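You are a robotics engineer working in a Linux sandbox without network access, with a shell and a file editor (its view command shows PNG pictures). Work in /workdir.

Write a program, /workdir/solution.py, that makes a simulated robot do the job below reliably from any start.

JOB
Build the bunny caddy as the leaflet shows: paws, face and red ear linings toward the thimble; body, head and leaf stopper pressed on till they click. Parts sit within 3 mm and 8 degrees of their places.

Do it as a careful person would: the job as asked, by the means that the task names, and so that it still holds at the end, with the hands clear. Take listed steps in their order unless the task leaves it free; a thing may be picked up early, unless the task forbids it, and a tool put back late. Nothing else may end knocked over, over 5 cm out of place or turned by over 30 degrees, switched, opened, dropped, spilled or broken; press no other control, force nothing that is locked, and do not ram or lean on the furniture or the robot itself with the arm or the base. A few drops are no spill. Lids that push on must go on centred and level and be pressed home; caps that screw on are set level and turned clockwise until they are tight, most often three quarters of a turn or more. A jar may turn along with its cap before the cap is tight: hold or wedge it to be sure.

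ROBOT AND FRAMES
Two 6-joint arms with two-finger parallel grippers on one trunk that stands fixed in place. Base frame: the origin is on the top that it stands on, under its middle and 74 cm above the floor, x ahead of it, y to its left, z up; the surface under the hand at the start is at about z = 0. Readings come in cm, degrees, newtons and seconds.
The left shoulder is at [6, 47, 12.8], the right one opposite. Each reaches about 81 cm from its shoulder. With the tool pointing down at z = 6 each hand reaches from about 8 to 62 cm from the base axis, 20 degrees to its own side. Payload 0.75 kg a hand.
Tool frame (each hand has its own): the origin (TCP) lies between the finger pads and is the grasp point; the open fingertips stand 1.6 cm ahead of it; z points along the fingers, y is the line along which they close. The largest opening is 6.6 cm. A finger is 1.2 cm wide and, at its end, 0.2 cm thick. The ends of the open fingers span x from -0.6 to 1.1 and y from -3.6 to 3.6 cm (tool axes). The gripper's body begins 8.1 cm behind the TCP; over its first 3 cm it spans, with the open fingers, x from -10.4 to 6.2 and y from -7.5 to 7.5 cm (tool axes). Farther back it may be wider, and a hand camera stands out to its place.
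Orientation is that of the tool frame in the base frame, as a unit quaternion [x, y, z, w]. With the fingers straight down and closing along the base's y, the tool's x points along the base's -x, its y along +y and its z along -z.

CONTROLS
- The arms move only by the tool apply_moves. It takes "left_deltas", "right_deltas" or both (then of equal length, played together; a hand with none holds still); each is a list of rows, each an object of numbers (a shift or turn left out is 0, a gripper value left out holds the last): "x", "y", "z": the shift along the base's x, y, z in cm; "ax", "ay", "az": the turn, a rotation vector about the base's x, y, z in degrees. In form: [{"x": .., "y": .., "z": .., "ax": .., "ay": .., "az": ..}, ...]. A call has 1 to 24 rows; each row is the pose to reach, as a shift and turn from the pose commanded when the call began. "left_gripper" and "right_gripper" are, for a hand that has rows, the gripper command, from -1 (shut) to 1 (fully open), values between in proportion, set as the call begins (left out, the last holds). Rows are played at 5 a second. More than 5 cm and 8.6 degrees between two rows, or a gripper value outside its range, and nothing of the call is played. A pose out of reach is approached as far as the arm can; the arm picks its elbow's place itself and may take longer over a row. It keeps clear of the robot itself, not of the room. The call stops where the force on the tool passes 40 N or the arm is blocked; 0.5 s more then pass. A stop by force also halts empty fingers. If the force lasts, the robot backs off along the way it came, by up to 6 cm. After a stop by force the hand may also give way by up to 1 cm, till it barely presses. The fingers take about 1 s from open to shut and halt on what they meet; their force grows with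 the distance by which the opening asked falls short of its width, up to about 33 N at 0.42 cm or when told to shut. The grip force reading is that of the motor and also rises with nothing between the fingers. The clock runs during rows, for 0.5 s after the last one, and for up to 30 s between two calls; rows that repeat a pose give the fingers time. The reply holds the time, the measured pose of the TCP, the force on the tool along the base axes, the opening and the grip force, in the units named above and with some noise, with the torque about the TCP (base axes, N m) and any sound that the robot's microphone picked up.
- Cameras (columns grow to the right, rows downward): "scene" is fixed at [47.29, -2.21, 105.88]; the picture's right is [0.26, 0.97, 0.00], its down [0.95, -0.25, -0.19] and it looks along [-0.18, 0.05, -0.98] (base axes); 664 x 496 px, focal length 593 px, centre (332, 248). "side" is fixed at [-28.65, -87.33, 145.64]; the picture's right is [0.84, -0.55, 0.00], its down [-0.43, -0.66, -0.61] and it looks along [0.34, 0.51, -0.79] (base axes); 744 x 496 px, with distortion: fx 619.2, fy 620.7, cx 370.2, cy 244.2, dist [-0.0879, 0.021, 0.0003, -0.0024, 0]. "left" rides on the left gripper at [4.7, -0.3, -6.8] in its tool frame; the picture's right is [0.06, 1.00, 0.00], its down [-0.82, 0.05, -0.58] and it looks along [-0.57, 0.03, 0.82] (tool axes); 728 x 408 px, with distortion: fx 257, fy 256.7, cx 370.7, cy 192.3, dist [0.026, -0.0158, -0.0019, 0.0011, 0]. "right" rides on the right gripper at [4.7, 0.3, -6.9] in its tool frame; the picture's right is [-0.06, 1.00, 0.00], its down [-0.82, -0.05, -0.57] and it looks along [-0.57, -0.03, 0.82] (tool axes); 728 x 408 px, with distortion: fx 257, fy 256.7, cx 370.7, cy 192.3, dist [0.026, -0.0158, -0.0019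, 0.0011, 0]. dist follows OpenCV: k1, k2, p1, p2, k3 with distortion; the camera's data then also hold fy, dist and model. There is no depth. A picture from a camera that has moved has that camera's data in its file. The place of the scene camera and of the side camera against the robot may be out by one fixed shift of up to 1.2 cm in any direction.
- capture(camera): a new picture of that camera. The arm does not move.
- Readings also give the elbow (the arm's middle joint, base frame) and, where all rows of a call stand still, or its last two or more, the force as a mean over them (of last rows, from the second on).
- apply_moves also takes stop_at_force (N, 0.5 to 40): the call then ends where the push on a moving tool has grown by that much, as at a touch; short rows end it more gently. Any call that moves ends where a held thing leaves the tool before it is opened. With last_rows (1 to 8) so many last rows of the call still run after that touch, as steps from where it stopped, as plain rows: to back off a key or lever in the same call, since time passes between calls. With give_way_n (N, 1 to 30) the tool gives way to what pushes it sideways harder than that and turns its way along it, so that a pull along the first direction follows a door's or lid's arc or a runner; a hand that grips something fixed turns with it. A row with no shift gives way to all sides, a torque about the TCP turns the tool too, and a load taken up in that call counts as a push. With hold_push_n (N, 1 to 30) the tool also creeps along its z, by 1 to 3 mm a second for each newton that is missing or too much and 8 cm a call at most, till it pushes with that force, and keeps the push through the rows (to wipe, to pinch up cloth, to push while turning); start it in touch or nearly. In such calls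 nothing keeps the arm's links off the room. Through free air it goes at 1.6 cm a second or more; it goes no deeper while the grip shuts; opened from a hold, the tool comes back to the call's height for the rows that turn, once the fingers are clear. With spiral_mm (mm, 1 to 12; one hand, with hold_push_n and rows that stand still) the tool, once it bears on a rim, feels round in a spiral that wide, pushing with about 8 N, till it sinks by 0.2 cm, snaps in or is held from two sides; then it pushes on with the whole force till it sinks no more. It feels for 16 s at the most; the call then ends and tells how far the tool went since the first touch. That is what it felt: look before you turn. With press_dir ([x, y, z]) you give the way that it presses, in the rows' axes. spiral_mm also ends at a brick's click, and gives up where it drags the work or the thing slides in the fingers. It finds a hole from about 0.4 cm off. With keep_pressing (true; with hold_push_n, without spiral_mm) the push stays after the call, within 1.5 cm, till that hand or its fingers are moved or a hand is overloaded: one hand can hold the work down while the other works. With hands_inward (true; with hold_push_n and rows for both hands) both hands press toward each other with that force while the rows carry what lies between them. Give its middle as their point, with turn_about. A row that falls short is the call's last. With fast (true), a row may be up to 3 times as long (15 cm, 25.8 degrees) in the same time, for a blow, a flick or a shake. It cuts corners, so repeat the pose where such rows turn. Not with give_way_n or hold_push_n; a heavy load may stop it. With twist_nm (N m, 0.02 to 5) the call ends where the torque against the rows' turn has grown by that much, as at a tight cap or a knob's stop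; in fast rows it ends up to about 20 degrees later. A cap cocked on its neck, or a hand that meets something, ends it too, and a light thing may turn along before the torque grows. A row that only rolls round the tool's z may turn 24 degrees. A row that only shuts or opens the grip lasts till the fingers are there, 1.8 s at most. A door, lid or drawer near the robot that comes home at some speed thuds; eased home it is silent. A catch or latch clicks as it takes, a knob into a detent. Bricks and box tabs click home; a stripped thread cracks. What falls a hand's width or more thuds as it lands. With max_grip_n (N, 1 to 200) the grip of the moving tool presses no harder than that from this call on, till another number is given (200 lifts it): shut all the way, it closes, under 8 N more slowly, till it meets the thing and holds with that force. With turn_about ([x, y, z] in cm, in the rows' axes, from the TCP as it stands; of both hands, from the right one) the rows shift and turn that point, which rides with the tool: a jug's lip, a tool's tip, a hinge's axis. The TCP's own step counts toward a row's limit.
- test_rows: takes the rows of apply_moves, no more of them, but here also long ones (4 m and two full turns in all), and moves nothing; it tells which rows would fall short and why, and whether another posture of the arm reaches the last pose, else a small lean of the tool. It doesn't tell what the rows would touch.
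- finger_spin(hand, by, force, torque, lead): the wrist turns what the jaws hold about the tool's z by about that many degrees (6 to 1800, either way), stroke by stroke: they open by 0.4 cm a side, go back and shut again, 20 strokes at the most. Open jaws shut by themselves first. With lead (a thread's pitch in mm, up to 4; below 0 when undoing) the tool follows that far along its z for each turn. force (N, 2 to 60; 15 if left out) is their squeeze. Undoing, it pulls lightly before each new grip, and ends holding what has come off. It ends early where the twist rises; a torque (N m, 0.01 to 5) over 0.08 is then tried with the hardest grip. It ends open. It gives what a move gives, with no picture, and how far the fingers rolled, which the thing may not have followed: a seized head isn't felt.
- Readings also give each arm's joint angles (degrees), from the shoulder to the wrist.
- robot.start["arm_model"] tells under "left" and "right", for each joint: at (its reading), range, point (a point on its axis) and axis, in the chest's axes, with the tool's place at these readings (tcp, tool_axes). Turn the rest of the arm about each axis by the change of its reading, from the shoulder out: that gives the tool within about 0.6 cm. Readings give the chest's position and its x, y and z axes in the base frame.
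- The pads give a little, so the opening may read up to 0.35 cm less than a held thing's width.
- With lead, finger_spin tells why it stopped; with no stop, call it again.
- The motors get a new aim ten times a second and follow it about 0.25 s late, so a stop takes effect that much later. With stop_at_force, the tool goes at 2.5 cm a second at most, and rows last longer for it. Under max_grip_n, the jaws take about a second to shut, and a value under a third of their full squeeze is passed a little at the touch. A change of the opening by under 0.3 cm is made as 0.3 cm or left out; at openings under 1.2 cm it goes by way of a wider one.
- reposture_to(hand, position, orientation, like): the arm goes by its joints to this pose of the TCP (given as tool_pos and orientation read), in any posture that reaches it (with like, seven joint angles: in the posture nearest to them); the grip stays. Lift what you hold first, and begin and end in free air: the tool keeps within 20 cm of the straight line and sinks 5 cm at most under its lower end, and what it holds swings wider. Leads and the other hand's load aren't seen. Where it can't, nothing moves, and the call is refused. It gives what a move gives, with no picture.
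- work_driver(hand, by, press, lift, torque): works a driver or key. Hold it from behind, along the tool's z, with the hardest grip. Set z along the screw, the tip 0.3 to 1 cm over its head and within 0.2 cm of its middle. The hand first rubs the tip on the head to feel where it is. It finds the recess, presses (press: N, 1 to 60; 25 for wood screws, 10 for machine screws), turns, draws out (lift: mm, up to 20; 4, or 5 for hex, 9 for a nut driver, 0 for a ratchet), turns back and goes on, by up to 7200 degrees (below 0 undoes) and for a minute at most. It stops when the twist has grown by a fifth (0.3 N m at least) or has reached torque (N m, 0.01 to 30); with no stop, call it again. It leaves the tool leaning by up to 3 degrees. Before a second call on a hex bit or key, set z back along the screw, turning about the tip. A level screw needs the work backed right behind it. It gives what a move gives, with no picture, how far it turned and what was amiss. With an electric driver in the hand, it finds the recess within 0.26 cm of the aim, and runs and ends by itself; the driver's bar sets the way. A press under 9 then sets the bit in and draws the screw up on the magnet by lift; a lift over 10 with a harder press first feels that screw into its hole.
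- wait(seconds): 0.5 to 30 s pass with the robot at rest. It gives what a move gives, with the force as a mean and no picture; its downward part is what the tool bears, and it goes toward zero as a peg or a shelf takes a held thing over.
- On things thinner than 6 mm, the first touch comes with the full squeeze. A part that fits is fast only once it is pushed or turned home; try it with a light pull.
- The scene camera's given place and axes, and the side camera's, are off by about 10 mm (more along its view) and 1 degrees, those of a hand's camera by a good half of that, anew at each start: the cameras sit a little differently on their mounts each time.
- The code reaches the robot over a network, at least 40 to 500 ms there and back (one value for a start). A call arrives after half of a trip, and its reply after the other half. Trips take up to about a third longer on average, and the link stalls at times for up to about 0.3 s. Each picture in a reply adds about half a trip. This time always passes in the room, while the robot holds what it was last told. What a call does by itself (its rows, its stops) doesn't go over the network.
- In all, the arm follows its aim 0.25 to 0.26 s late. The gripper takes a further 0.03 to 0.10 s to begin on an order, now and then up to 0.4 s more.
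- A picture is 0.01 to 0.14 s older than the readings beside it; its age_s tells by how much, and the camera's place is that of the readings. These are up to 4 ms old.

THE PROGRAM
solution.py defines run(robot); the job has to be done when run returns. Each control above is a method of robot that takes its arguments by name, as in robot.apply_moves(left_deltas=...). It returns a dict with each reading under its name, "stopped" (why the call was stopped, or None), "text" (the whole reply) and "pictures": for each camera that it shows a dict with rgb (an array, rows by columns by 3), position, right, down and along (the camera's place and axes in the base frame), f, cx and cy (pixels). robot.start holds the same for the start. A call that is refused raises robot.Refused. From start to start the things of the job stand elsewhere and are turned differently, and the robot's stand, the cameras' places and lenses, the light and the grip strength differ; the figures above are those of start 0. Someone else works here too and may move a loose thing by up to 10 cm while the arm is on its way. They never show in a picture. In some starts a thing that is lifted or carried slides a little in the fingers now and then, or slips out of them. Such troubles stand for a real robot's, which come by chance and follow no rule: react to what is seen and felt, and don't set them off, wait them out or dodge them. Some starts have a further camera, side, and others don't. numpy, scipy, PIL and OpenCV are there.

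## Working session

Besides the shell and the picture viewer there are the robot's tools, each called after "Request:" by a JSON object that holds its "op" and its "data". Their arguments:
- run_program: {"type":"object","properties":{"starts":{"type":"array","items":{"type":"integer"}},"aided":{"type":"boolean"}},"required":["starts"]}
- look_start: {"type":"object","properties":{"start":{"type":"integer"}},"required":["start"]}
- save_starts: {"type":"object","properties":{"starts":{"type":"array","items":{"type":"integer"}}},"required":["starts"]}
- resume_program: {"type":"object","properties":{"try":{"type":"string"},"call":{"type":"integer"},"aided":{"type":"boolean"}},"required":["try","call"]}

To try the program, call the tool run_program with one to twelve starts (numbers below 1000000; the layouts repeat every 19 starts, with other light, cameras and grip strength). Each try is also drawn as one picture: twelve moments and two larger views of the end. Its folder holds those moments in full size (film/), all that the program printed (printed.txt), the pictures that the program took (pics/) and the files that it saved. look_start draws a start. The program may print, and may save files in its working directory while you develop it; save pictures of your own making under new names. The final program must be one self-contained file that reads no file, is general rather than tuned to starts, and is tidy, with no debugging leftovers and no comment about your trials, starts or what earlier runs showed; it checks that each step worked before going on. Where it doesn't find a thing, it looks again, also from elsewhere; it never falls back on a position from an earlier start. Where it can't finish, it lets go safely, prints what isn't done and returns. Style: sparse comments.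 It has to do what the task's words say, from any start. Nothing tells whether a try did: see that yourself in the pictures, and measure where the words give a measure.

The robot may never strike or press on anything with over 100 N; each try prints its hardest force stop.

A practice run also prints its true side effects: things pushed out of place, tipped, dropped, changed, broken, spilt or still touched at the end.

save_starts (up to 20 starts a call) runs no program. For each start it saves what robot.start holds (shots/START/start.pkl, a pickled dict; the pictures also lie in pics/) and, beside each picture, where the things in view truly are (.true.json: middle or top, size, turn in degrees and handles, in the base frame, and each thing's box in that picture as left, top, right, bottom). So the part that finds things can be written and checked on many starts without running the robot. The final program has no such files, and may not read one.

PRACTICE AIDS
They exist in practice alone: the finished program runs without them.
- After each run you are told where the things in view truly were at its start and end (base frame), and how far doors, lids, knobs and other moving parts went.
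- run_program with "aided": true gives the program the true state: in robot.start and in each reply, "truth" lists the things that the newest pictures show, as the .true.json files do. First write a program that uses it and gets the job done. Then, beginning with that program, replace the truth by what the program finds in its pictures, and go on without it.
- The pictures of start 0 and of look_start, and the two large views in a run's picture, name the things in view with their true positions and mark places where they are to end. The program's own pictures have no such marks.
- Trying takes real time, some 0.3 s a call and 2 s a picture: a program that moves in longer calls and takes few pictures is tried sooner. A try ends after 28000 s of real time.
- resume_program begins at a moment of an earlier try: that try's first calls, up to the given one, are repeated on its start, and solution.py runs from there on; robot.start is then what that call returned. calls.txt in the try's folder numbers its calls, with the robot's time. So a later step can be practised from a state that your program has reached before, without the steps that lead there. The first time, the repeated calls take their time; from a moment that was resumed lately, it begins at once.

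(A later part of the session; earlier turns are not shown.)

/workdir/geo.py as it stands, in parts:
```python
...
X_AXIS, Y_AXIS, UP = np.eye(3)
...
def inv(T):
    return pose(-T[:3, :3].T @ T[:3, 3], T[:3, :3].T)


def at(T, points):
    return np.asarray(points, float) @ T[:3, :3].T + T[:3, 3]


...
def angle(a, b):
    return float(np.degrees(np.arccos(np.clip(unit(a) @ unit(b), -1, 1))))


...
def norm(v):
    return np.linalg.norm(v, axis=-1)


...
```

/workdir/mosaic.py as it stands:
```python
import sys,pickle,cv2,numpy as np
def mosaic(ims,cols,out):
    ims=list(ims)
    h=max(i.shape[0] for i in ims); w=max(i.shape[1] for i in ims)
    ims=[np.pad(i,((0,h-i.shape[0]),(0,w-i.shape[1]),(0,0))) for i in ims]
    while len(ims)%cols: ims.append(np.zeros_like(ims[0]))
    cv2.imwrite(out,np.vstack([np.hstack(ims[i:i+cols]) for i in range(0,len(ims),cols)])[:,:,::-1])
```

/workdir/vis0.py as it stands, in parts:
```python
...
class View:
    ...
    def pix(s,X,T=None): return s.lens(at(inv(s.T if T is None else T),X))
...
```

```bash
cd /workdir && cat survey.py vis0.py shapes0.py m6.py m7.py
```

```text
from kin import *
import pickle
LOG=[]
class Arm:
    def __init__(s,robot,name):
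        s.r=robot; s.n=name; s.ch=Chain(robot.start['arm_model'][name],robot.start['chest position']); s.take(robot.start)
    def take(s,r):
        s.last=r; s.T=pose(r[s.n+'_tool_pos'],Rotation.from_quat(r[s.n+'_orientation']).as_matrix()); s.q=np.array(r[s.n+'_joint angles'])[[0,1,3,4,5,6]]*s.ch.signs
    def go(s,T,grip=None):
        for rep in range(2):
            q1=s.ch.joints(T); n=int(np.ceil(max(np.abs(q1-s.q).max()/3.5,1)))
            if rep and norm(offset(T,s.T)[:3])<0.5: break
            P=s.ch.tool(s.q+(q1-s.q)*np.linspace(0,1,n+1)[:,None])
            for i in range(0,n,18):
                rows=[dict(zip(('x','y','z','ax','ay','az'),map(float,offset(p,P[i])))) for p in P[i+1:i+19]]
                a={s.n+'_deltas':rows}
                if grip is not None: a[s.n+'_gripper']=grip
                s.take(s.r.apply_moves(**a))
                if s.last['stopped']: print('stopped',s.last['stopped']); return
    def grip(s,g): s.take(s.r.apply_moves(**{s.n+'_deltas':[{}]*5,s.n+'_gripper':g}))
    def shot(s,tag='',cam=None):
        cam=cam or s.n; s.take(s.r.wait(seconds=0.5))
        c=s.r.capture(camera=cam)
        LOG.append(dict(tag=tag,cam=cam,pic=c['pictures'][cam],truth=c.get('truth'),read={k:v for k,v in s.last.items() if k not in('pictures','text','truth')}))
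def safe(a,T,zmin):
    q=a.ch.joints(T); pts=at(T,[[x,y,z] for x in(-10.4,6.2) for y in(-7.5,7.5) for z in(-8,-14)])
    return a.ch.room(q)>0 and abs(q[3])<110 and pts[:,2].min()>zmin and (pts[:,0]<50+0.4*pts[:,2]).all() and np.hypot(pts[:,0],pts[:,1]).min()>11
def run(robot):
    A={n:Arm(robot,n) for n in('left','right')}; rng=np.random.default_rng(2)
    P={t['name']:np.array(t['centre']) for t in robot.start['truth']}
    home={n:pose([26,38*A[n].ch.side,24],leaning(-25*A[n].ch.side,0)) for n in A}
    for n in A: A[n].go(home[n])
    def views(a,name,c,k,d0,d1,zt,zb,tilts=(0,55)):
        todo=[]
        for i in range(4000):
            R=leaning(rng.uniform(-180,180),rng.uniform(*tilts),rng.uniform(-180,180) if len(todo)%2 else 0)
            p=c-R@unit([-0.3,0,1])*rng.uniform(d0,d1)-R@[4.7,0,-6.8]; T=pose(p,R)
            if p[2]>zt and safe(a,T,zb): todo.append(T)
            if len(todo)==k: break
        todo.sort(key=lambda T:a.ch.joints(T)[5])
        for T in todo:
            if d0<15: a.go(shifted(a.T,UP*max(0,14-a.T[2,3]))); a.go(shifted(T,UP*max(0,14-T[2,3])))
            a.go(T); a.shot(name)
        a.go(shifted(a.T,UP*max(0,16-a.T[2,3])))
    for n,names in(('left',['bunny body','bunny head','bunny collar','wooden ear']),('right',['pincushion','wooden spool','thimble','carrot needle tube','leaf stopper'])):
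        a=A[n]
        views(a,'base',P['caddy base']*[1,1,.5],9,17,28,12,11)
        T=pose([30,20*a.ch.side,18],leaning(-150*a.ch.side,15,-90*a.ch.side))
        a.go(T)
        for g in(1,.5,0,-.5,-1,1): a.grip(g); a.shot('finger')
        for nm in names: views(a,nm,P[nm],7,11,13.5,P[nm][2]*2+2.2,8.5,(0,50))
        a.go(home[n])
    L,R=A['left'],A['right']
    R.go(pose([30,-10,22],leaning(65,50)))
    for roll in(-150,-100,-50,0,50,100,150):
        L.go(pose([28,10,27],leaning(-60,0,roll)))
        R.shot('gripper')
    pickle.dump(LOG,open('log.pkl','wb'))
# dev fitter with plain gradient edges, for measuring shapes
from geo import *
import pickle, json
from scipy.optimize import least_squares
np.set_printoptions(precision=3,suppress=True,linewidth=200)
class View:
    def __init__(s,pic):
        s.rgb=pic['rgb']; U,_,V=np.linalg.svd(np.c_[pic['right'],pic['down'],pic['along']])
        s.T=pose(pic['position'],U@V); s.given=s.T.copy()
        s.f=np.array([pic['f'],pic.get('fy',pic['f'])]); s.c=np.array([pic['cx'],pic['cy']])-0.5
        s.dist=np.array(pic.get('dist',np.zeros(5)),float)
        s.img=cv2.GaussianBlur(np.log(s.rgb.astype('f4')+12),(0,0),0.6)
    def lens(s,C):
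        z=np.maximum(C[...,2],1e-3); x,y=np.clip(C[...,0]/z,-1.7,1.7),np.clip(C[...,1]/z,-1.7,1.7); r=x*x+y*y
        k1,k2,p1,p2,k3=s.dist; g=1+r*(k1+r*(k2+r*k3))
        return np.stack([x*g+2*p1*x*y+p2*(r+2*x*x),y*g+p1*(r+2*y*y)+2*p2*x*y],-1)*s.f+s.c
    def pix(s,X,T=None): return s.lens(at(inv(s.T if T is None else T),X))
    def rays(s,uv):
        K=np.array([[s.f[0],0,s.c[0]],[0,s.f[1],s.c[1]],[0,0,1]])
        n=cv2.undistortPoints(np.asarray(uv,float).reshape(-1,1,2),K,s.dist).reshape(-1,2)
        return unit(np.c_[n,np.ones(len(n))])@s.T[:3,:3].T
def samples(v,shape,T,others=()):
    eye=v.T[:3,3]; e=at(inv(T),eye)
    P,W=shape.lines(e); idx=np.arange(len(P)); X=at(T,P); W=W@T[:3,:3].T
    uv=v.pix(X); h,w=v.rgb.shape[:2]
    ok=np.isfinite(uv).all(1)&(uv>4).all(1)&(uv<[w-5,h-5]).all(1)&((X-eye)@v.T[:3,2]>1)
    idx,X,W,uv=idx[ok],X[ok],W[ok],uv[ok]
    d=norm(X-eye); D=unit(X-eye); N=unit(np.cross(D,W)); eps=1.3/v.f[0]
    th=[(shape,T),*others]
    ta,la,na=cast_all(th,eye,unit(D-N*eps)); tb,lb,nb=cast_all(th,eye,unit(D+N*eps))
    with np.errstate(all='ignore'):
        ok=(np.maximum(ta,tb)>d-0.25)&(np.abs(np.minimum(ta,tb)-d)<0.9)&((la!=lb)|((na*nb).sum(1)<0.6)|(np.abs(ta-tb)>0.8))
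    wv=v.pix(X+0.01*unit(W))-uv; n=unit(np.c_[-wv[:,1],wv[:,0]]); n*=np.sign(((v.pix(X+0.01*N)-uv)*n).sum(1))[:,None]
    return idx[ok],X[ok],uv[ok],n[ok],la[ok],lb[ok]
def prof(img,uv,n,s):
    t=np.c_[-n[:,1],n[:,0]]; o=0
    for k in(-1.2,0,1.2):
        p=(uv[:,None]+s[None,:,None]*n[:,None]+k*t[:,None]).astype('f4')
        o=o+cv2.remap(img,p[...,0],p[...,1],cv2.INTER_LINEAR,borderMode=cv2.BORDER_REPLICATE)
    return o/3
def search(v,uv,n,R,la,lb,ok=None):
    s=np.arange(-R-3,R+3.01,0.5); C=prof(v.img,uv,n,s); L=C.mean(2,keepdims=True); F=np.concatenate([L,(C-L)*3],2)
    G=norm(F[:,2:]-F[:,:-2]); ss=s[1:-1]
    dark=L[...,0]<np.log(62); dk=cv2.dilate(dark.astype('u1'),np.ones((1,9),'u1'))[:,1:-1]>0
    want=np.isin(la,[DARK,BLACK])|np.isin(lb,[DARK,BLACK])
    sc=G*np.exp(-0.5*(ss/R)**2*1.5)*(np.abs(ss)<=R)
    pk=np.zeros_like(G,bool); pk[:,1:-1]=(G[:,1:-1]>=G[:,2:])&(G[:,1:-1]>=G[:,:-2])
    sc=sc*pk; i=np.clip(sc.argmax(1),1,len(ss)-2); k=np.arange(len(uv))
    a,b,c=G[k,i-1],G[k,i],G[k,i+1]; d=ss[i]+0.25*(a-c)/np.minimum(a-2*b+c,-1e-6)
    w=np.clip((b-0.025)/0.08,0,1)*(sc.max(1)>0)*(want|~dk[k,i])
    return np.clip(d,-R,R),w
def draw(v,items,scale=1,box=None,found=None):
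    im=v.rgb
    x0,y0,x1,y1=box if box is not None else (0,0,im.shape[1],im.shape[0])
    im=np.pad(im,((300,300),(300,300),(0,0)))[y0+300:y1+300,x0+300:x1+300]
    im=cv2.resize(im,None,fx=scale,fy=scale,interpolation=cv2.INTER_CUBIC)
    for k,(sh,T) in enumerate(items):
        uv=samples(v,sh,T,items[:k]+items[k+1:])[2]
        for p in (uv-[x0,y0]+0.5)*scale-0.5: cv2.circle(im,tuple(int(round(a*16)) for a in p),12,(255,255,0),-1,cv2.LINE_AA,4)
    return im
def refit(obs,build,par,free,rounds=(6,4,3,2,2),wprior=2.0,verbose=True,fixpose=False):
    """obs: list of [view,T]; every view has its own object pose. par: dict of shape parameters."""
    p0=np.array([par[k] for k in free]); q=p0.copy()
    mk=lambda q: build({**par,**dict(zip(free,q))})
    for R in rounds:
        sh=mk(q); data=[]
        for v,T in obs:
            idx,X,uv,n,la,lb=samples(v,sh,T); d,w=search(v,uv,n,R,la,lb)
            e=at(inv(T),v.T[:3,3]); P0=sh.lines(e)[0]
            J=np.zeros((len(idx),6+len(q)))
            for j in range(6):
                st=np.zeros(6); st[j]=1e-3
                J[:,j]=((v.pix(at(nudged(T,st),P0[idx]))-uv)*n).sum(1)/1e-3
            data.append([J,d,w,idx,n,uv,e,len(P0)])
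        for j in range(len(q)):
            for h in(2e-4,-2e-4):
                qq=q.copy(); qq[j]+=h; s2=mk(qq)
                if len(s2.lines(data[0][6])[0])==data[0][7]: break
            else: continue
            for (v,T),(J,d,w,idx,n,uv,e,_) in zip(obs,data):
                J[:,6+j]=np.nan_to_num(((v.pix(at(T,s2.lines(e)[0][idx]))-uv)*n).sum(1)/h)
        m=len(obs); x=np.zeros(6*m+len(q))
        for it in range(5):
            H=np.diag(np.r_[np.tile([1,1,1,.1,.1,.1],m)*(1e6 if fixpose else 1),np.full(len(q),wprior**2)]); g=np.r_[np.zeros(6*m),wprior**2*(p0-q)]; rs=[]
            for k,(J,d,w,*_) in enumerate(data):
                ii=np.r_[6*k:6*k+6,6*m:6*m+len(q)]; r=d-J@x[ii]; ww=w/(1+(r/max(0.5,R/(2+it)))**2)**2
                H[np.ix_(ii,ii)]+=J.T@(J*ww[:,None]); g[ii]+=J.T@(ww*d); rs.append(np.median(np.abs(r[w>.3])) if (w>.3).any() else 9)
            x=np.linalg.solve(H,g)
        for k,o in enumerate(obs): o[1]=nudged(o[1],x[6*k:6*k+6])
        q=q+x[6*m:]
    if verbose:
        sd=np.sqrt(np.diag(np.linalg.inv(H)))[6*m:]*0.4
        print('res',np.round(rs,2)); print(', '.join(f'{k}={a:.3f}({b:.3f})' for k,a,b in zip(free,q,sd)))
    return {**par,**dict(zip(free,map(float,q)))}
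from geo import *
BP=dict(H=2.0,rc=2.6,bx=0,by=1.9,br=0.55,bh=1.6,tx=1.25,ty=-4.1,tr=0.58,th=1.6,sx=7.4,sy=2.2,sr=0.38,sh=5.3,cx=7.2,cy=-3.65,cr=0.82,px=-7.1,py=-1.2,pr=2.3,pd=0.5,W=21.6,Dp=13.2)
def base(p):
    H=p['H']
    def peg(k): r=p[k+'r']; h=H+p[k+'h']; return Lathe([(r,H,WOOD),(r,h,WOOD),(0,h,WOOD)],(p[k+'x'],p[k+'y']),gap=0.15)
    return Shape(Slab(rounded(p['W'],p['Dp'],p['rc']),0,H,MINT,holes=[(p['cx'],p['cy'],p['cr']),(p['px'],p['py'],p['pr'])]),peg('b'),peg('t'),peg('s'),
      Lathe([(p['cr'],H,DARK),(p['cr'],0.2,DARK),(0,0.2,DARK)],(p['cx'],p['cy']),gap=0.15),
      Lathe([(p['pr'],H,MINT),(p['pr'],H-p['pd'],MINT),(0,H-p['pd'],MINT)],(p['px'],p['py'])))
def lathe(p,ks,paints,first=(),last=(),gap=0.15):
    return Lathe([*first,*[(p['r'+k],p['z'+k],c) for k,c in zip(ks,paints)],*last],gap=gap)
PAR={};BUILD={}
PAR['bunny body']=dict(rh=.65,r0=2.3,z0=0,r1=2.6,z1=.5,r2=2.68,z2=.95,r3=2.65,z3=1.8,r4=2.5,z4=2.6,r5=2.3,z5=3.4,r6=2.1,z6=4.1,r7=1.7,z7=5.1,r8=1.2,z8=5.8,rn=.5,zn=8.3,ty=3.0,tz=1.5,tr=.85,px=1.1,py=-1.85,pz=4.2,pr=.55)
BUILD['bunny body']=lambda p:Shape(lathe(p,'012345678',[CREAM,CREAM,BLUE,BLUE,BLUE,BLUE,CREAM,CREAM,CREAM],[(0,1.9,DARK),(p['rh'],1.9,DARK),(p['rh'],0,CREAM)],[(p['rn'],p['z8'],WOOD),(p['rn'],p['zn'],WOOD),(0,p['zn'],WOOD)]),
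   Ball((0,p['ty'],p['tz']),p['tr'],WHITE),*[Ball((s*p['px'],p['py'],p['pz']),p['pr'],CREAM) for s in(-1,1)])
PAR['bunny head']=dict(a=2.45,b=2.4,c=2.45,zc=2.35,sx=1.15,hx=.6,hy=.33,ex=.95,ey=-2.1,ez=2.9,er=.24,ny=-2.35,nz=2.2,nr=.27,cx=.45,cy=-2.1,cz=1.75,cr=.38,rh=.55,rf=.9)
BUILD['bunny head']=lambda p:Shape(Ball((0,0,p['zc']),(p['a'],p['b'],p['c']),CREAM,[(s*p['sx'],p['hx'],p['hy']) for s in(-1,1)],floor=0),Lathe([(0,0,DARK),(p['rh'],0,CREAM),(p['rf'],0,CREAM)],gap=.15),
   Ball((0,p['ny'],p['nz']),p['nr'],PINK),*[b for s in(-1,1) for b in(Ball((s*p['ex'],p['ey'],p['ez']),p['er'],DARK),Ball((s*p['cx'],p['cy'],p['cz']),p['cr'],WHITE))])
PAR['bunny collar']=dict(ri=.6,r0=2.1,z0=0,r1=2.25,z1=.45,r2=2.1,z2=.9)
BUILD['bunny collar']=lambda p:Shape(lathe(p,'012',[PINK]*3,[(p['ri'],0,PINK)],[(p['ri'],p['z2'],PINK),(p['ri'],0,PINK)]))
PAR['pincushion']=dict(r0=2.05,z0=0,r1=2.15,z1=1.8,r2=2.1,z2=2.4,r3=1.8,z3=3.05,r4=1.25,z4=3.55,r5=.6,z5=3.8,zt=3.9)
BUILD['pincushion']=lambda p:Shape(lathe(p,'012345',[WOOD]+[ROSE]*5,[(0,0,WOOD)],[(0,p['zt'],ROSE)]))
PAR['wooden spool']=dict(ri=.45,R=1.6,t=.35,r=1.45,h=4.2)
BUILD['wooden spool']=lambda p:Shape(Lathe([(p['ri'],0,WOOD),(p['R'],0,WOOD),(p['R'],p['t'],WOOD),(p['r'],p['t'],PURPLE),(p['r'],p['h']-p['t'],WOOD),(p['R'],p['h']-p['t'],WOOD),(p['R'],p['h'],WOOD),(p['ri'],p['h'],DARK),(p['ri'],0,DARK)],gap=.15))
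PAR['thimble']=dict(ri=.8,r0=.95,z0=0,r1=.95,z1=.25,r2=.88,z2=.35,r3=.75,z3=1.9,r4=.6,z4=2.15,zt=2.2)
BUILD['thimble']=lambda p:Shape(lathe(p,'01234',[GOLD]*5,[(0,2,GOLD),(.6,2,GOLD),(p['ri'],0,GOLD)],[(0,p['zt'],GOLD)],gap=.12))
PAR['carrot needle tube']=dict(r0=.6,z0=0,r1=.7,z1=.8,r2=.75,z2=1.6,r3=.9,z3=2.6,r4=1.08,z4=3.6,r5=1.2,z5=4.6,r6=1.22,z6=5.5,r7=1.05,z7=6.4,ri=.55)
BUILD['carrot needle tube']=lambda p:Shape(lathe(p,'01234567',[ORANGE]*8,[(0,0,ORANGE)],[(p['ri'],p['z7'],DARK),(p['ri'],3,DARK),(0,3,DARK)]))
PAR['leaf stopper']=dict(r0=.45,z0=0,r1=.65,z1=.9,r2=.72,z2=1.8,r3=.85,z3=2.8,r4=.5,z4=3.5)
BUILD['leaf stopper']=lambda p:Shape(lathe(p,'1234',[GREEN]*4,[(0,0,GREEN),(p['r0'],0,GREEN),(p['r0'],p['z1'],GREEN)],[(0,p['z4'],GREEN)],gap=.12))
EARF=pose(R=np.array([[1,0,0],[0,0,-1],[0,1,0.]]))
PAR['wooden ear']=dict(t=.3,w0=.55,z0=1.4,w1=.85,z1=2.3,w2=1.05,z2=3.8,w3=.95,z3=5.3,w4=.6,z4=6.6,w5=.25,z5=7.1,v0=.45,y0=2.0,v1=.72,y1=3.8,v2=.62,y2=5.3,v3=.25,y3=6.6)
def ear(p):
    sym=lambda h:h+[(-x,z) for x,z in h[::-1]]
    return Shape(Slab(sym([(p[f'w{i}'],p[f'z{i}']) for i in range(6)]),-p['t'],p['t'],CREAM,EARF,gap=.15),Slab(sym([(p['w0'],0),(p['w0'],p['z0']+.05)]),-p['t'],p['t'],CREAM,EARF,gap=.15),
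       Slab(sym([(p[f'v{i}'],p[f'y{i}']) for i in range(4)]),p['t'],p['t']+.01,RED,EARF,gap=.15))
BUILD['wooden ear']=ear
HALF={'bunny body':(0,.6,4.15),'bunny head':(0,-.1,2.4),'bunny collar':(0,0,.45),'pincushion':(0,0,2),'wooden spool':(0,0,2.1),'thimble':(0,0,1.1),'carrot needle tube':(0,0,3.2),'leaf stopper':(0,0,1.75),'wooden ear':(0,0,3.55)}
# calibrate survey runs; store true camera poses
from vis0 import *
from shapes0 import *
from kin import *
import sys
p=pickle.load(open('m1.pkl','rb'))[0]; p.update(H=1.8,by=1.8,bx=0)
M0={'left':pose([4.72,-.31,-6.8],turn([-28.11,-26.43,83.65])),'right':pose([4.68,.29,-6.83],turn([-26.88,-28.52,90.24]))}
def coarse(v,T):
    a=v.img; m=((a[...,1]-a[...,0])>0.08)&((a[...,1]-a[...,2])>0.0)&((a[...,1]-a[...,2])<0.3)&(a[...,1]>4.4)
    S=cv2.GaussianBlur(np.where(a.mean(2)<np.log(62),0,np.where(m,1.,-1.)).astype('f4'),(0,0),2)
    rin=np.array(rounded(20.8,12.4,2.4)); rout=np.array(rounded(23.5,15.5,3))
    dens=lambda r:np.vstack([r+(np.roll(r,-1,0)-r)*s for s in np.linspace(0,1,6,endpoint=False)])
    g=np.stack(np.meshgrid(np.linspace(-10,10,21),np.linspace(-6,6,13)),-1).reshape(-1,2)
    P=np.r_[dens(rin),g,dens(rout)]; sg=np.r_[np.ones(len(P)-len(dens(rout))),-np.ones(len(dens(rout)))]; P=at(T,np.c_[P,np.full(len(P),2)])
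    def sc(w):
        uv=v.pix(P,nudged(v.T,np.r_[0,0,0,w])).astype('f4'); return (cv2.remap(S,uv[None,:,0],uv[None,:,1],cv2.INTER_LINEAR)[0]*sg).sum()
    ws=np.stack(np.meshgrid(*[np.arange(-7,7.1,1.4)]*3),-1).reshape(-1,3)
    w=ws[np.argmax([sc(w) for w in ws])]
    return v.T@inv(nudged(v.T,np.r_[0,0,0,w]))@T
def truecam(ch,cam,C,x):
    q=ch.joints(C@inv(M0[cam])); T=ch.tool(q+x[:6])
    S=pose(ch.shoulder); S=nudged(S,np.r_[x[12:17],0])@inv(S)
    T=S@T
    return T@nudged(M0[cam],x[6:12]),T
PR=np.r_[[2.5]*6,[.5]*3,[.6]*3,[.6]*3,.4,.4]
def calibrate(run,start):
    L=pickle.load(open(f'runs/{run}/log.pkl','rb')); d=pickle.load(open(f'shots/{start}/start.pkl','rb'))
    CH={n:Chain(d['arm_model'][n],d['chest position']) for n in M0}
    t=[t for t in json.load(open(f'shots/{start}/pics/000_scene.true.json'))['things'] if t['name']=='caddy base'][0]; Tb=pose([*t['centre'][:2],0],rz(t['yaw']))
    B=[l for l in L if l['tag']=='base']; obs=[]
    for l in B: v=View(l['pic']); obs.append([v,coarse(v,Tb)])
    refit(obs,base,p,[],rounds=(12,10,8,6,4,3,2,2),verbose=False)
    def res(x):
        r=[x[:17]/PR,x[17:34]/PR,x[34:]/[.03,.03,.3]]; T=nudged(Tb,np.r_[x[34:36],0,0,0,x[36]])
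        for l,(v,To) in zip(B,obs):
            c=l['cam']; C=truecam(CH[c],c,v.T,x[:17] if c=='left' else x[17:34])[0]
            r.append(offset(C@inv(v.T)@To,T)*np.r_[[1/.03]*3,[1/.12]*3])
        return np.concatenate(r)
    s=least_squares(res,np.zeros(37),loss='soft_l1',f_scale=2); x=s.x; np.set_printoptions(precision=2)
    print(run,x[:17],x[17:34],x[34:],np.sqrt((s.fun[37:].reshape(-1,6)**2).mean(0)),sep='\n')
    for l in L:
        c=l['cam']; X={'left':x[:17],'right':x[17:34]}
        if c in M0: l['C'],l['tool']=truecam(CH[c],c,View(l['pic']).T,X[c])
        l['tools']={n:truecam(CH[n],n,pose(l['read'][n+'_tool_pos'],Rotation.from_quat(l['read'][n+'_orientation']).as_matrix())@M0[n],X[n])[1] for n in M0}
    pickle.dump(L,open(f'runs/{run}/cal.pkl','wb'))
if __name__=='__main__':
    for a in sys.argv[1:]: calibrate(a,int(a.split('start')[1]))
from vis0 import *
from shapes0 import *
from mosaic import mosaic
import sys,os
def groups(name):
    G=[]
    for run in('007_start17','007_start3'):
        L=[l for l in pickle.load(open(f'runs/{run}/cal.pkl','rb')) if l['tag']==name]
        vs=[]
        for l in L: v=View(l['pic']); v.T=l['C']; vs.append(v)
        ts=[[t for t in l['truth'] if t['name']==name][-1] for l in L]
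        keep=[i for i,t in enumerate(ts) if t['centre']==ts[-1]['centre'] and t['yaw']==ts[-1]['yaw']]
        G.append([[vs[i] for i in keep],ts[-1]])
    return G
def gfit(G,build,par,free,rounds,wprior=3.,sig=(.03,.1)):
    "G: list of [views,T]; shared pose per group, small per-view camera perturbations"
    p0=np.array([par[k] for k in free]); q=p0.copy(); mk=lambda q: build({**par,**dict(zip(free,q))})
    V=[(g,v) for g,(vs,T) in enumerate(G) for v in vs]; ng=len(G); nv=len(V); N=6*(ng+nv)+len(q)
    for g,v in V:
        if not hasattr(v,'T0'): v.T0=v.T.copy()
    sh=mk(q)
    for R in rounds:
        data=[]
        for k,(g,v) in enumerate(V):
            T=G[g][1]; idx,X,uv,n,la,lb=samples(v,sh,T)
            if len(idx)<5: data.append(None); continue
            d,w=search(v,uv,n,R,la,lb); e=at(inv(T),v.T[:3,3]); J=np.zeros((len(idx),12+len(q)))
            gw=np.stack([((v.pix(X+1e-3*a)-uv)*n).sum(1)/1e-3 for a in np.eye(3)],1)
            J[:,:12]=np.c_[gw,np.radians(np.cross(X-T[:3,3],gw)),-gw,-np.radians(np.cross(X-v.T[:3,3],gw))]
            data.append([J,d,w,idx,gw,e,sh.lines(e)[0],np.r_[6*g:6*g+6,6*(ng+k):6*(ng+k)+6,6*(ng+nv):N]])
        for j in range(len(q)):
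            for h in(2e-4,-2e-4):
                qq=q.copy(); qq[j]+=h; s2=mk(qq)
                if len(s2.lines(np.ones(3)*9)[0])==len(sh.lines(np.ones(3)*9)[0]): break
            else: continue
            for (g,v),D in zip(V,data):
                if D: D[0][:,12+j]=np.nan_to_num((((s2.lines(D[5])[0]-D[6])[D[3]]@G[g][1][:3,:3].T)*D[4]).sum(1)/h)
        x=np.zeros(N); pv=np.repeat(1/np.array(sig)**2,3)*.5
        for it in range(5):
            dg=np.r_[np.tile([1,1,1,.003,.003,.003],ng),np.tile(pv,nv),np.full(len(q),wprior**2)]; H=np.diag(dg)
            b=dg*np.r_[np.zeros(6*ng),np.concatenate([offset(v.T0,v.T) for g,v in V]),p0-q]; sc=0;tot=0
            for D in data:
                if not D: continue
                J,d,w=D[:3]; ii=D[7]; r=d-J@x[ii]; ww=w/(1+(r/max(0.6,R/(2+it)))**2)**2
                H[np.ix_(ii,ii)]+=J.T@(J*ww[:,None]); b[ii]+=J.T@(ww*d); sc+=(w*np.exp(-r*r)).sum(); tot+=len(w)
            x=np.linalg.solve(H,b)
        for g in range(ng): G[g][1]=nudged(G[g][1],x[6*g:6*g+6])
        for k,(g,v) in enumerate(V): v.T=nudged(v.T,x[6*(ng+k):6*(ng+k)+6])
        if len(q): q=q+x[6*(ng+nv):]; sh=mk(q)
    return {**par,**dict(zip(free,map(float,q)))},sc/tot
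FIX={'bunny body':'z0 z3 z4 z5','bunny head':'zc','bunny collar':'z0 z1','pincushion':'z0 z2 z3 z4 r5','wooden spool':'','thimble':'z0 z1 z2 ri','carrot needle tube':'z0 z1 z2 z3 z4 z5 z6','leaf stopper':'z0 z2','wooden ear':'z0'}
if __name__=='__main__':
  store=pickle.load(open('m7.pkl','rb')) if os.path.exists('m7.pkl') else {}
  for name in sys.argv[1:]:
    G=groups(name); par=PAR[name]; B=BUILD[name]; TR=[t for vs,t in G]
    for gi,g in enumerate(G):
        t=g[1]; best=(-1,None); Rs=[]
        if name in store: g[1]=store[name][1][gi]; continue
        if t['tilt']==0: Rs=[rz(t['yaw'])]
        elif name in('bunny body','bunny head'):
            for roll in range(0,360,15):
                R=ry(t['tilt'])@rz(roll); Rs.append(rz(t['yaw']-azimuth(R[:,0]))@R)
        else: Rs=[rz(a)@ry(t['tilt']) for a in range(0,360,20)]
        for R in Rs:
            vs=g[0][::2]; h=[[vs,pose(t['centre']-R@HALF[name],R)]]
            s=gfit(h,B,par,[],(10,7,5,3),sig=(.001,.001))[1]
            if s>best[0]: best=(s,h[0][1])
        g[1]=best[1]
    gfit(G,B,par,[],(6,4))
    par,s=gfit(G,B,par,[k for k in par if k not in FIX[name].split()],(6,5,4,3,3,2,2))
    print(name,round(s,2),', '.join(f'{k}={a:.3f}' for k,a in par.items()))
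    ims=[]
    for (vs,T),t in zip(G,TR):
        print('   centre err',at(T,HALF[name])-t['centre'],'yaw',round(azimuth(T[:3,0]),1),t['yaw'],'tilt',round(angle(T[:3,2],UP),1),t['tilt'],'origin z',T[2,3].round(2))
        for v in vs[:4]:
            c=v.pix(at(T,HALF[name])).astype(int); r=int(max(HALF[name][2],1.2 if 'collar' not in name else 2)*1.35*257/12)
            ims.append(cv2.resize(draw(v,[(B(par),T)],200/r,(c[0]-r,c[1]-r,c[0]+r,c[1]+r)),(400,400))[::-1,::-1])
    store[name]=(par,[g[1] for g in G]); mosaic(ims,4,f'view/{name.split()[-1]}.png')
  pickle.dump(store,open('m7.pkl','wb'))
```

View /workdir/view/body.png

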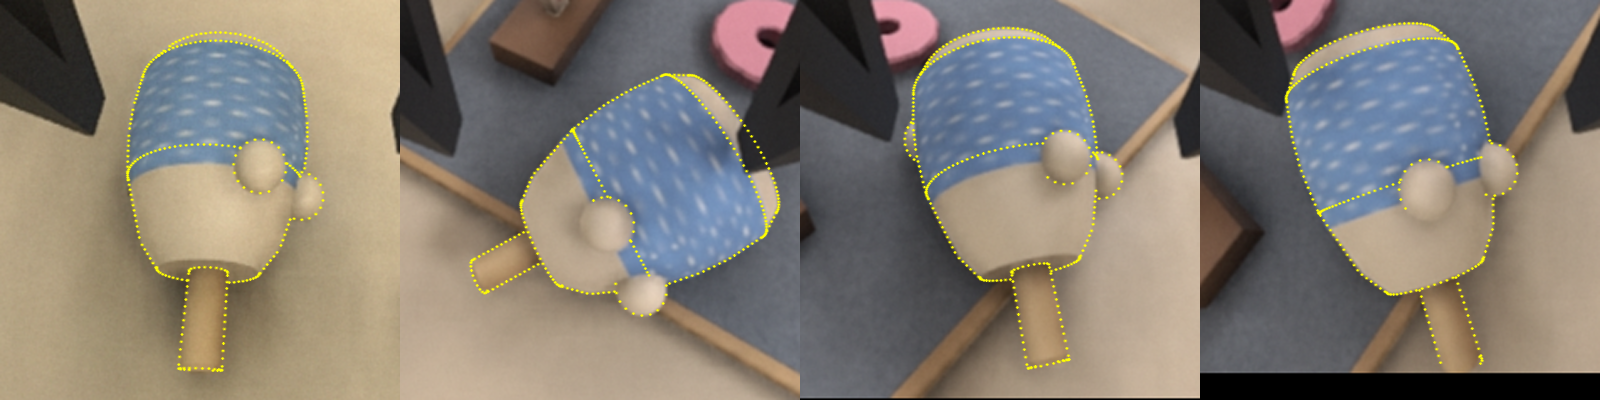

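View /workdir/view/spool.png

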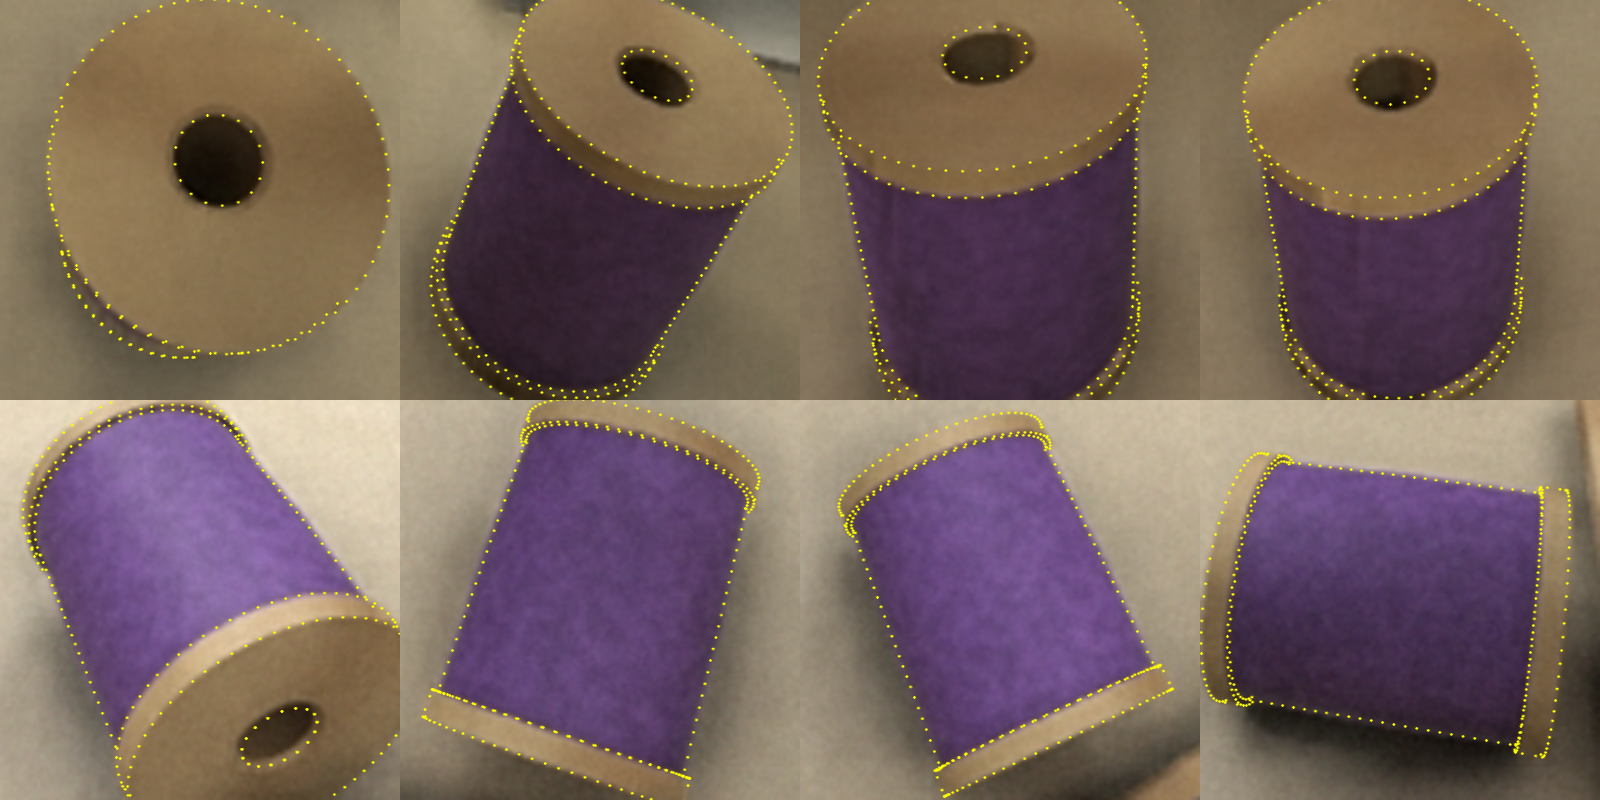

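```bash
cd /workdir && cat m1.py m3.py; python -c "
import pickle;p=pickle.load(open('m1.pkl','rb'))[0];print(p)"; time python m6.py 007_start17 007_start3; python -c "
import json
for t in json.load(open('shots/3/pics/000_scene.true.json'))['things']: print(t)"
```

```text
from vis0 import *
from shapes0 import *
from mosaic import mosaic
obs=[];meta=[]
for run in('005_start9','005_start2'):
    L=pickle.load(open(f'runs/{run}/log.pkl','rb'))
    for l in L:
        t=[t for t in l['truth'] if t['name']=='caddy base'][0]
        v=View(l['pic']); T=pose([*t['centre'][:2],0],rz(t['yaw']))
        # coarse: turn the camera so that the mint mask overlaps best
        a=v.img; m=((a[...,1]-a[...,0])>0.12)&((a[...,1]-a[...,2])>0.0)&((a[...,1]-a[...,2])<0.22)&(a[...,1]>4.4)
        black=a.mean(2)<np.log(62)
        S=cv2.GaussianBlur(np.where(black,0,np.where(m,1.,-1.)).astype('f4'),(0,0),2)
        rin=np.array(rounded(20.8,12.4,2.4)); rout=np.array(rounded(23.5,15.5,3))
        dens=lambda r:np.vstack([r+(np.roll(r,-1,0)-r)*s for s in np.linspace(0,1,6,endpoint=False)])
        g=np.stack(np.meshgrid(np.linspace(-10,10,21),np.linspace(-6,6,13)),-1).reshape(-1,2)
        P=np.r_[dens(rin),g,dens(rout)]; sg=np.r_[np.ones(len(P)-len(dens(rout))),-np.ones(len(dens(rout)))]; P=at(T,np.c_[P,np.full(len(P),2)])
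        def sc(w):
            uv=v.pix(P,nudged(v.T,np.r_[0,0,0,w])).astype('f4'); return (cv2.remap(S,uv[None,:,0],uv[None,:,1],cv2.INTER_LINEAR)[0]*sg).sum()
        ws=np.stack(np.meshgrid(*[np.arange(-7,7.1,1.4)]*3),-1).reshape(-1,3)
        w=ws[np.argmax([sc(w) for w in ws])]
        T=v.T@inv(nudged(v.T,np.r_[0,0,0,w]))@T
        obs.append([v,T]); meta.append((run,l['cam'],l['read'],t))
refit(obs,base,BP,[],rounds=(12,10,8,6),verbose=False)
p=refit(obs,base,BP,[k for k in BP if k not in('W','Dp')],rounds=(6,4,3,2,2))
pickle.dump((p,[(m,v.T,T) for m,(v,T) in zip(meta,obs)]),open('m1.pkl','wb'))
mosaic([draw(v,[(base(p),T)]) for v,T in obs[3::37]],2,'view/a.png')
from vis0 import *
from m2 import chain,D
from lib0 import ik
np.set_printoptions(precision=2)
def mount(c):
    sg=1 if c=='left' else -1
    return pose([4.7,-0.3*sg,-6.82],None)
Ms={}
for cam in('left','right'):
    l=[]
    for i in range(19):
        d=pickle.load(open(f'shots/{i}/start.pkl','rb')); v=View(d['pictures'][cam]); l.append(inv(pose(d[cam+'_tool_pos'],Rotation.from_quat(d[cam+'_orientation']).as_matrix()))@v.T)
    for (r,c,read,t),VT,T in D:
        if c==cam: l.append(inv(pose(read[c+'_tool_pos'],Rotation.from_quat(read[c+'_orientation']).as_matrix()))@VT)
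    l=np.array(l); Ms[cam]=pose(l[19:,:3,3].mean(0),Rotation.from_matrix(l[:19,:3,:3]).mean().as_matrix())
    if __name__=='__main__': print(cam,l[:19,:3,3].mean(0),l[:19,:3,3].std(0),np.round(turn_of(Ms[cam][:3,:3]),3),np.array([turn_of(a[:3,:3]@Ms[cam][:3,:3].T) for a in l[:19]]).std(0),np.array([turn_of(a[:3,:3]@Ms[cam][:3,:3].T) for a in l[19:]]).std(0))
def feats(cam,Tt):
    q=ik(cam,Tt[:3,3],Tt[:3,:3]); T,J=chain(cam,q); C=Tt@Ms[cam]; c=C[:3,3]
    col=[np.r_[np.cross(a,c-o)*np.pi/180,a] for o,a in J]
    e,w=J[2][0],J[3][0]; masses=[(0.8,(J[0][0]+e)/2,2),(0.6,(e+w)/2,4),(0.9,w+Tt[:3,2]*9,6)]
    tau=np.array([sum(m*np.cross(x-o,-UP)@a*0.098 for m,x,n in masses if j<n) for j,(o,a) in enumerate(J)])
    R=Tt[:3,:3]; mnt=[np.r_[R[:,k],0,0,0] for k in range(3)]+[np.r_[0,0,0,R[:,k]] for k in range(3)]
    return q,np.array(col),tau,np.array(mnt),C
if __name__=='__main__':
  for run in('005_start9','005_start2'):
    for cam in('left','right'):
      for model in('off','off+flex','off+flex+sign','off+flex+geo'):
        A=[];b=[];Q=[]
        for (r,c,read,t),VT,T in D:
            if r!=run or c!=cam: continue
            Tb=pose([*t['centre'][:2],0],rz(t['yaw'])); C=Tb@inv(T)@VT
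            q,col,tau,mnt,_=feats(cam,VT@inv(Ms[cam])); c0=VT[:3,3]
            cols=list(col)+list(mnt)+[np.r_[np.cross(UP,c0-Tb[:3,3])*np.pi/180,UP]]; pr=[3]*6+[.5]*3+[.6]*3+[.3]
            if 'flex' in model: cols+=[col[j]*tau[j] for j in(1,2,3,4)]; pr+=[2]*4
            if 'sign' in model: cols+=[col[j]*np.tanh(tau[j]/.1) for j in(3,4)]; pr+=[2]*2
            if 'geo' in model: cols+=[np.r_[a,0,0,0] for a in np.eye(3)]+[np.r_[np.cross(a,c0-chain(cam,q)[1][0][0])*np.pi/180,a] for a in np.eye(3)[:2]]; pr+=[1]*5
            A.append(np.array(cols).T); b.append(offset(C,VT)); Q.append(q)
        A=np.array(A); b=np.array(b); W=np.array([10,10,10,4,4,4.]); w=np.ones(len(A))
        for it in range(4):
            AA=(A*W[None,:,None]*w[:,None,None]).reshape(-1,A.shape[2]); x=np.linalg.solve(AA.T@AA+np.diag(1/np.array(pr)**2),AA.T@(b*W*w[:,None]).ravel())
            r=b-A@x; w=1/np.sqrt(1+(norm(r*W)/4)**2)
        print(run,cam,model,'rms',np.sqrt((r[w>.5]**2).mean(0)),(w<.5).sum(),'x',x)
{'H': 1.840995687321614, 'rc': 2.5733561257368502, 'bx': -0.010875760402036314, 'by': 1.801842148743909, 'br': 0.5841018554206795, 'bh': 1.6914769613648062, 'tx': 1.195115661389538, 'ty': -4.2008374719915365, 'tr': 0.5836635186639945, 'th': 1.4864295786481416, 'sx': 7.400473412598852, 'sy': 2.1986683530349067, 'sr': 0.3819693955696755, 'sh': 4.901793808420837, 'cx': 7.19287990001227, 'cy': -3.6088290347363703, 'cr': 0.8275643843913024, 'px': -7.193258003474907, 'py': -1.1973462085476831, 'pr': 2.263776917224087, 'pd': 0.6361722535277354, 'W': 21.6, 'Dp': 13.2}
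007_start17
[-0.34  0.22 -0.17  0.5   2.62 -3.56  0.39 -0.14 -0.    0.12  0.09 -0.15  0.88  0.22 -0.45  0.05 -0.09]
[-0.65  0.04  0.14  2.85  2.08 -2.23 -0.2   0.09  0.63 -0.28  0.11 -0.13  0.78 -0.41 -0.44  0.21  0.1 ]
[-0.    0.   -0.02]
[0.58 0.44 0.68 0.34 0.53 0.52]
007_start3
[-1.63  0.23  0.26  4.83  0.12  0.69  0.52  0.73 -0.51  0.33 -0.28 -0.03  0.29 -0.45 -0.2   0.31 -0.11]
[ 1.14  0.06  0.82 -3.98 -0.46  1.09 -0.11  0.13  0.07 -0.03  0.03  0.05  0.2   0.38 -0.47  0.05 -0.29]
[-0.    0.    0.01]
[0.63 0.5  0.73 0.51 0.7  0.68]
{'name': 'caddy base', 'centre': [34.5, 2.6, 3.7], 'size': [21.6, 13.2, 7.3], 'yaw': -84.0, 'tilt': 0, 'foot_top_z': [0.0, 7.3], 'box': [286, 169, 391, 293]}
{'name': 'bunny collar', 'centre': [32.5, 33.5, 1.3], 'size': [4.6, 4.6, 0.9], 'yaw': -103.0, 'tilt': 0, 'foot_top_z': [0.8, 1.7], 'box': [196, 347, 225, 376]}
{'name': 'wooden ear', 'centre': [41.5, 34.5, 4.4], 'size': [2.1, 0.6, 7.1], 'yaw': -103.0, 'tilt': 0, 'foot_top_z': [0.8, 7.9], 'box': [157, 317, 173, 330]}
{'name': 'wooden ear', 'centre': [39.9, 27.7, 4.4], 'size': [2.1, 0.6, 7.1], 'yaw': -103.0, 'tilt': 0, 'foot_top_z': [0.8, 7.9], 'box': [195, 294, 210, 309]}
{'name': 'pincushion', 'centre': [20.9, -37.8, 2.8], 'size': [4.4, 4.4, 4.0], 'yaw': -162.0, 'tilt': 0, 'foot_top_z': [0.8, 4.8], 'box': [517, 117, 544, 144]}
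{'name': 'wooden spool', 'centre': [15.3, -22.3, 1.6], 'size': [3.4, 3.2, 4.2], 'yaw': -90.0, 'tilt': 90, 'foot_top_z': [-0.7, 3.9], 'box': [487, 190, 517, 219]}
{'name': 'thimble', 'centre': [27.1, -15.5, 1.9], 'size': [2.0, 1.9, 2.2], 'yaw': 39.0, 'tilt': 0, 'foot_top_z': [0.8, 3.1], 'box': [423, 182, 434, 195]}
{'name': 'carrot needle tube', 'centre': [56.8, -26.1, 3.2], 'size': [2.5, 2.5, 6.4], 'yaw': -161.0, 'tilt': 0, 'foot_top_z': [0.0, 6.4], 'box': [345, 40, 358, 68]}
{'name': 'bunny body', 'centre': [37.8, 42.4, 2.8], 'size': [5.4, 6.6, 8.3], 'yaw': -35.0, 'tilt': 101, 'foot_top_z': [-2.2, 7.8], 'box': [120, 361, 175, 397]}
{'name': 'bunny head', 'centre': [21.1, -4.2, 2.4], 'size': [5.1, 4.9, 4.8], 'yaw': -37.0, 'tilt': 0, 'foot_top_z': [0.0, 4.8], 'box': [398, 236, 429, 265]}
{'name': 'leaf stopper', 'centre': [37.9, -33.2, 1.6], 'size': [1.8, 1.8, 3.5], 'yaw': 107.0, 'tilt': 85, 'foot_top_z': [0.3, 2.8], 'box': [441, 90, 455, 100]}
{'name': 'caddy notions parts board', 'centre': [29.9, -25.5, 1.2], 'size': [24.0, 22.0, 2.4], 'yaw': -85.0, 'tilt': 0, 'foot_top_z': [0.0, 2.4], 'box': [367, 85, 528, 227]}
{'name': 'bunny parts board', 'centre': [33.9, 32.7, 1.1], 'size': [24.0, 22.0, 2.2], 'yaw': -103.0, 'tilt': 0, 'foot_top_z': [0.0, 2.2], 'box': [117, 264, 304, 451]}
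{'name': 'leaflet', 'centre': [59.9, 2.3, 13.3], 'size': [42.0, 19.3, 26.5], 'yaw': -89.0, 'tilt': 0, 'foot_top_z': [0.0, 26.5], 'box': [79, 0, 348, 252]}
{'name': 'doll quilt', 'centre': [34.1, -53.2, 1.9], 'corners': [[26.9, -57.5, 0.7], [42.5, -64.7, 0.1], [47.9, -51.8, 0.1], [27.2, -45.3, 0.7]], 'top_z': 7.0, 'own_corners': [[31.7, -57.5, 0.1], [25.2, -52.1, 0.1], [47.3, -53.2, 0.1], [42.5, -64.7, 0.1]], 'lies_open': 0.26, 'box': [473, 0, 565, 94]}
real	0m11.223s
user	0m10.655s
sys	0m0.665s
```

```bash
cd /workdir && cat > t1.py <<'E'
from vis0 import *
from mosaic import mosaic
out=[]
for run in('007_start17','007_start3'):
    L=pickle.load(open(f'runs/{run}/cal.pkl','rb'))
    t=[t for t in L[0]['truth'] if t['name']=='caddy base'][0]; c=np.array([*t['centre'][:2],1])
    for i,l in enumerate(L):
        if 'C' not in l: continue
        v=View(l['pic']); v.T=l['C']; e=v.T[:3,3]-c; uv=v.pix(c)
        if (uv>60).all() and (uv<[660,340]).all() and at(inv(v.T),c)[2]>3: out.append((angle(e,UP),norm(e),run,i,v,uv))
out.sort(key=lambda o:-o[0])
print([(round(o[0]),round(o[1]),o[2],o[3]) for o in out[:12]])
ims=[]
for o in out[:6]:
    u,w=o[5].astype(int); im=np.pad(o[4].rgb,((200,200),(200,200),(0,0)))[w+200-70:w+200+70,u+200-130:u+200+130]
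    ims.append(cv2.resize(im,None,fx=3,fy=3,interpolation=cv2.INTER_CUBIC)[::-1,::-1])
mosaic(ims,2,'view/a.png')
E
python t1.py
```

```text
[(82, 53, '007_start17', 65), (81, 54, '007_start3', 52), (79, 40, '007_start3', 34), (79, 44, '007_start3', 73), (79, 51, '007_start17', 67), (78, 38, '007_start3', 63), (77, 39, '007_start3', 61), (77, 50, '007_start3', 56), (77, 39, '007_start17', 34), (77, 36, '007_start17', 59), (76, 50, '007_start3', 55), (75, 32, '007_start17', 81)]
```

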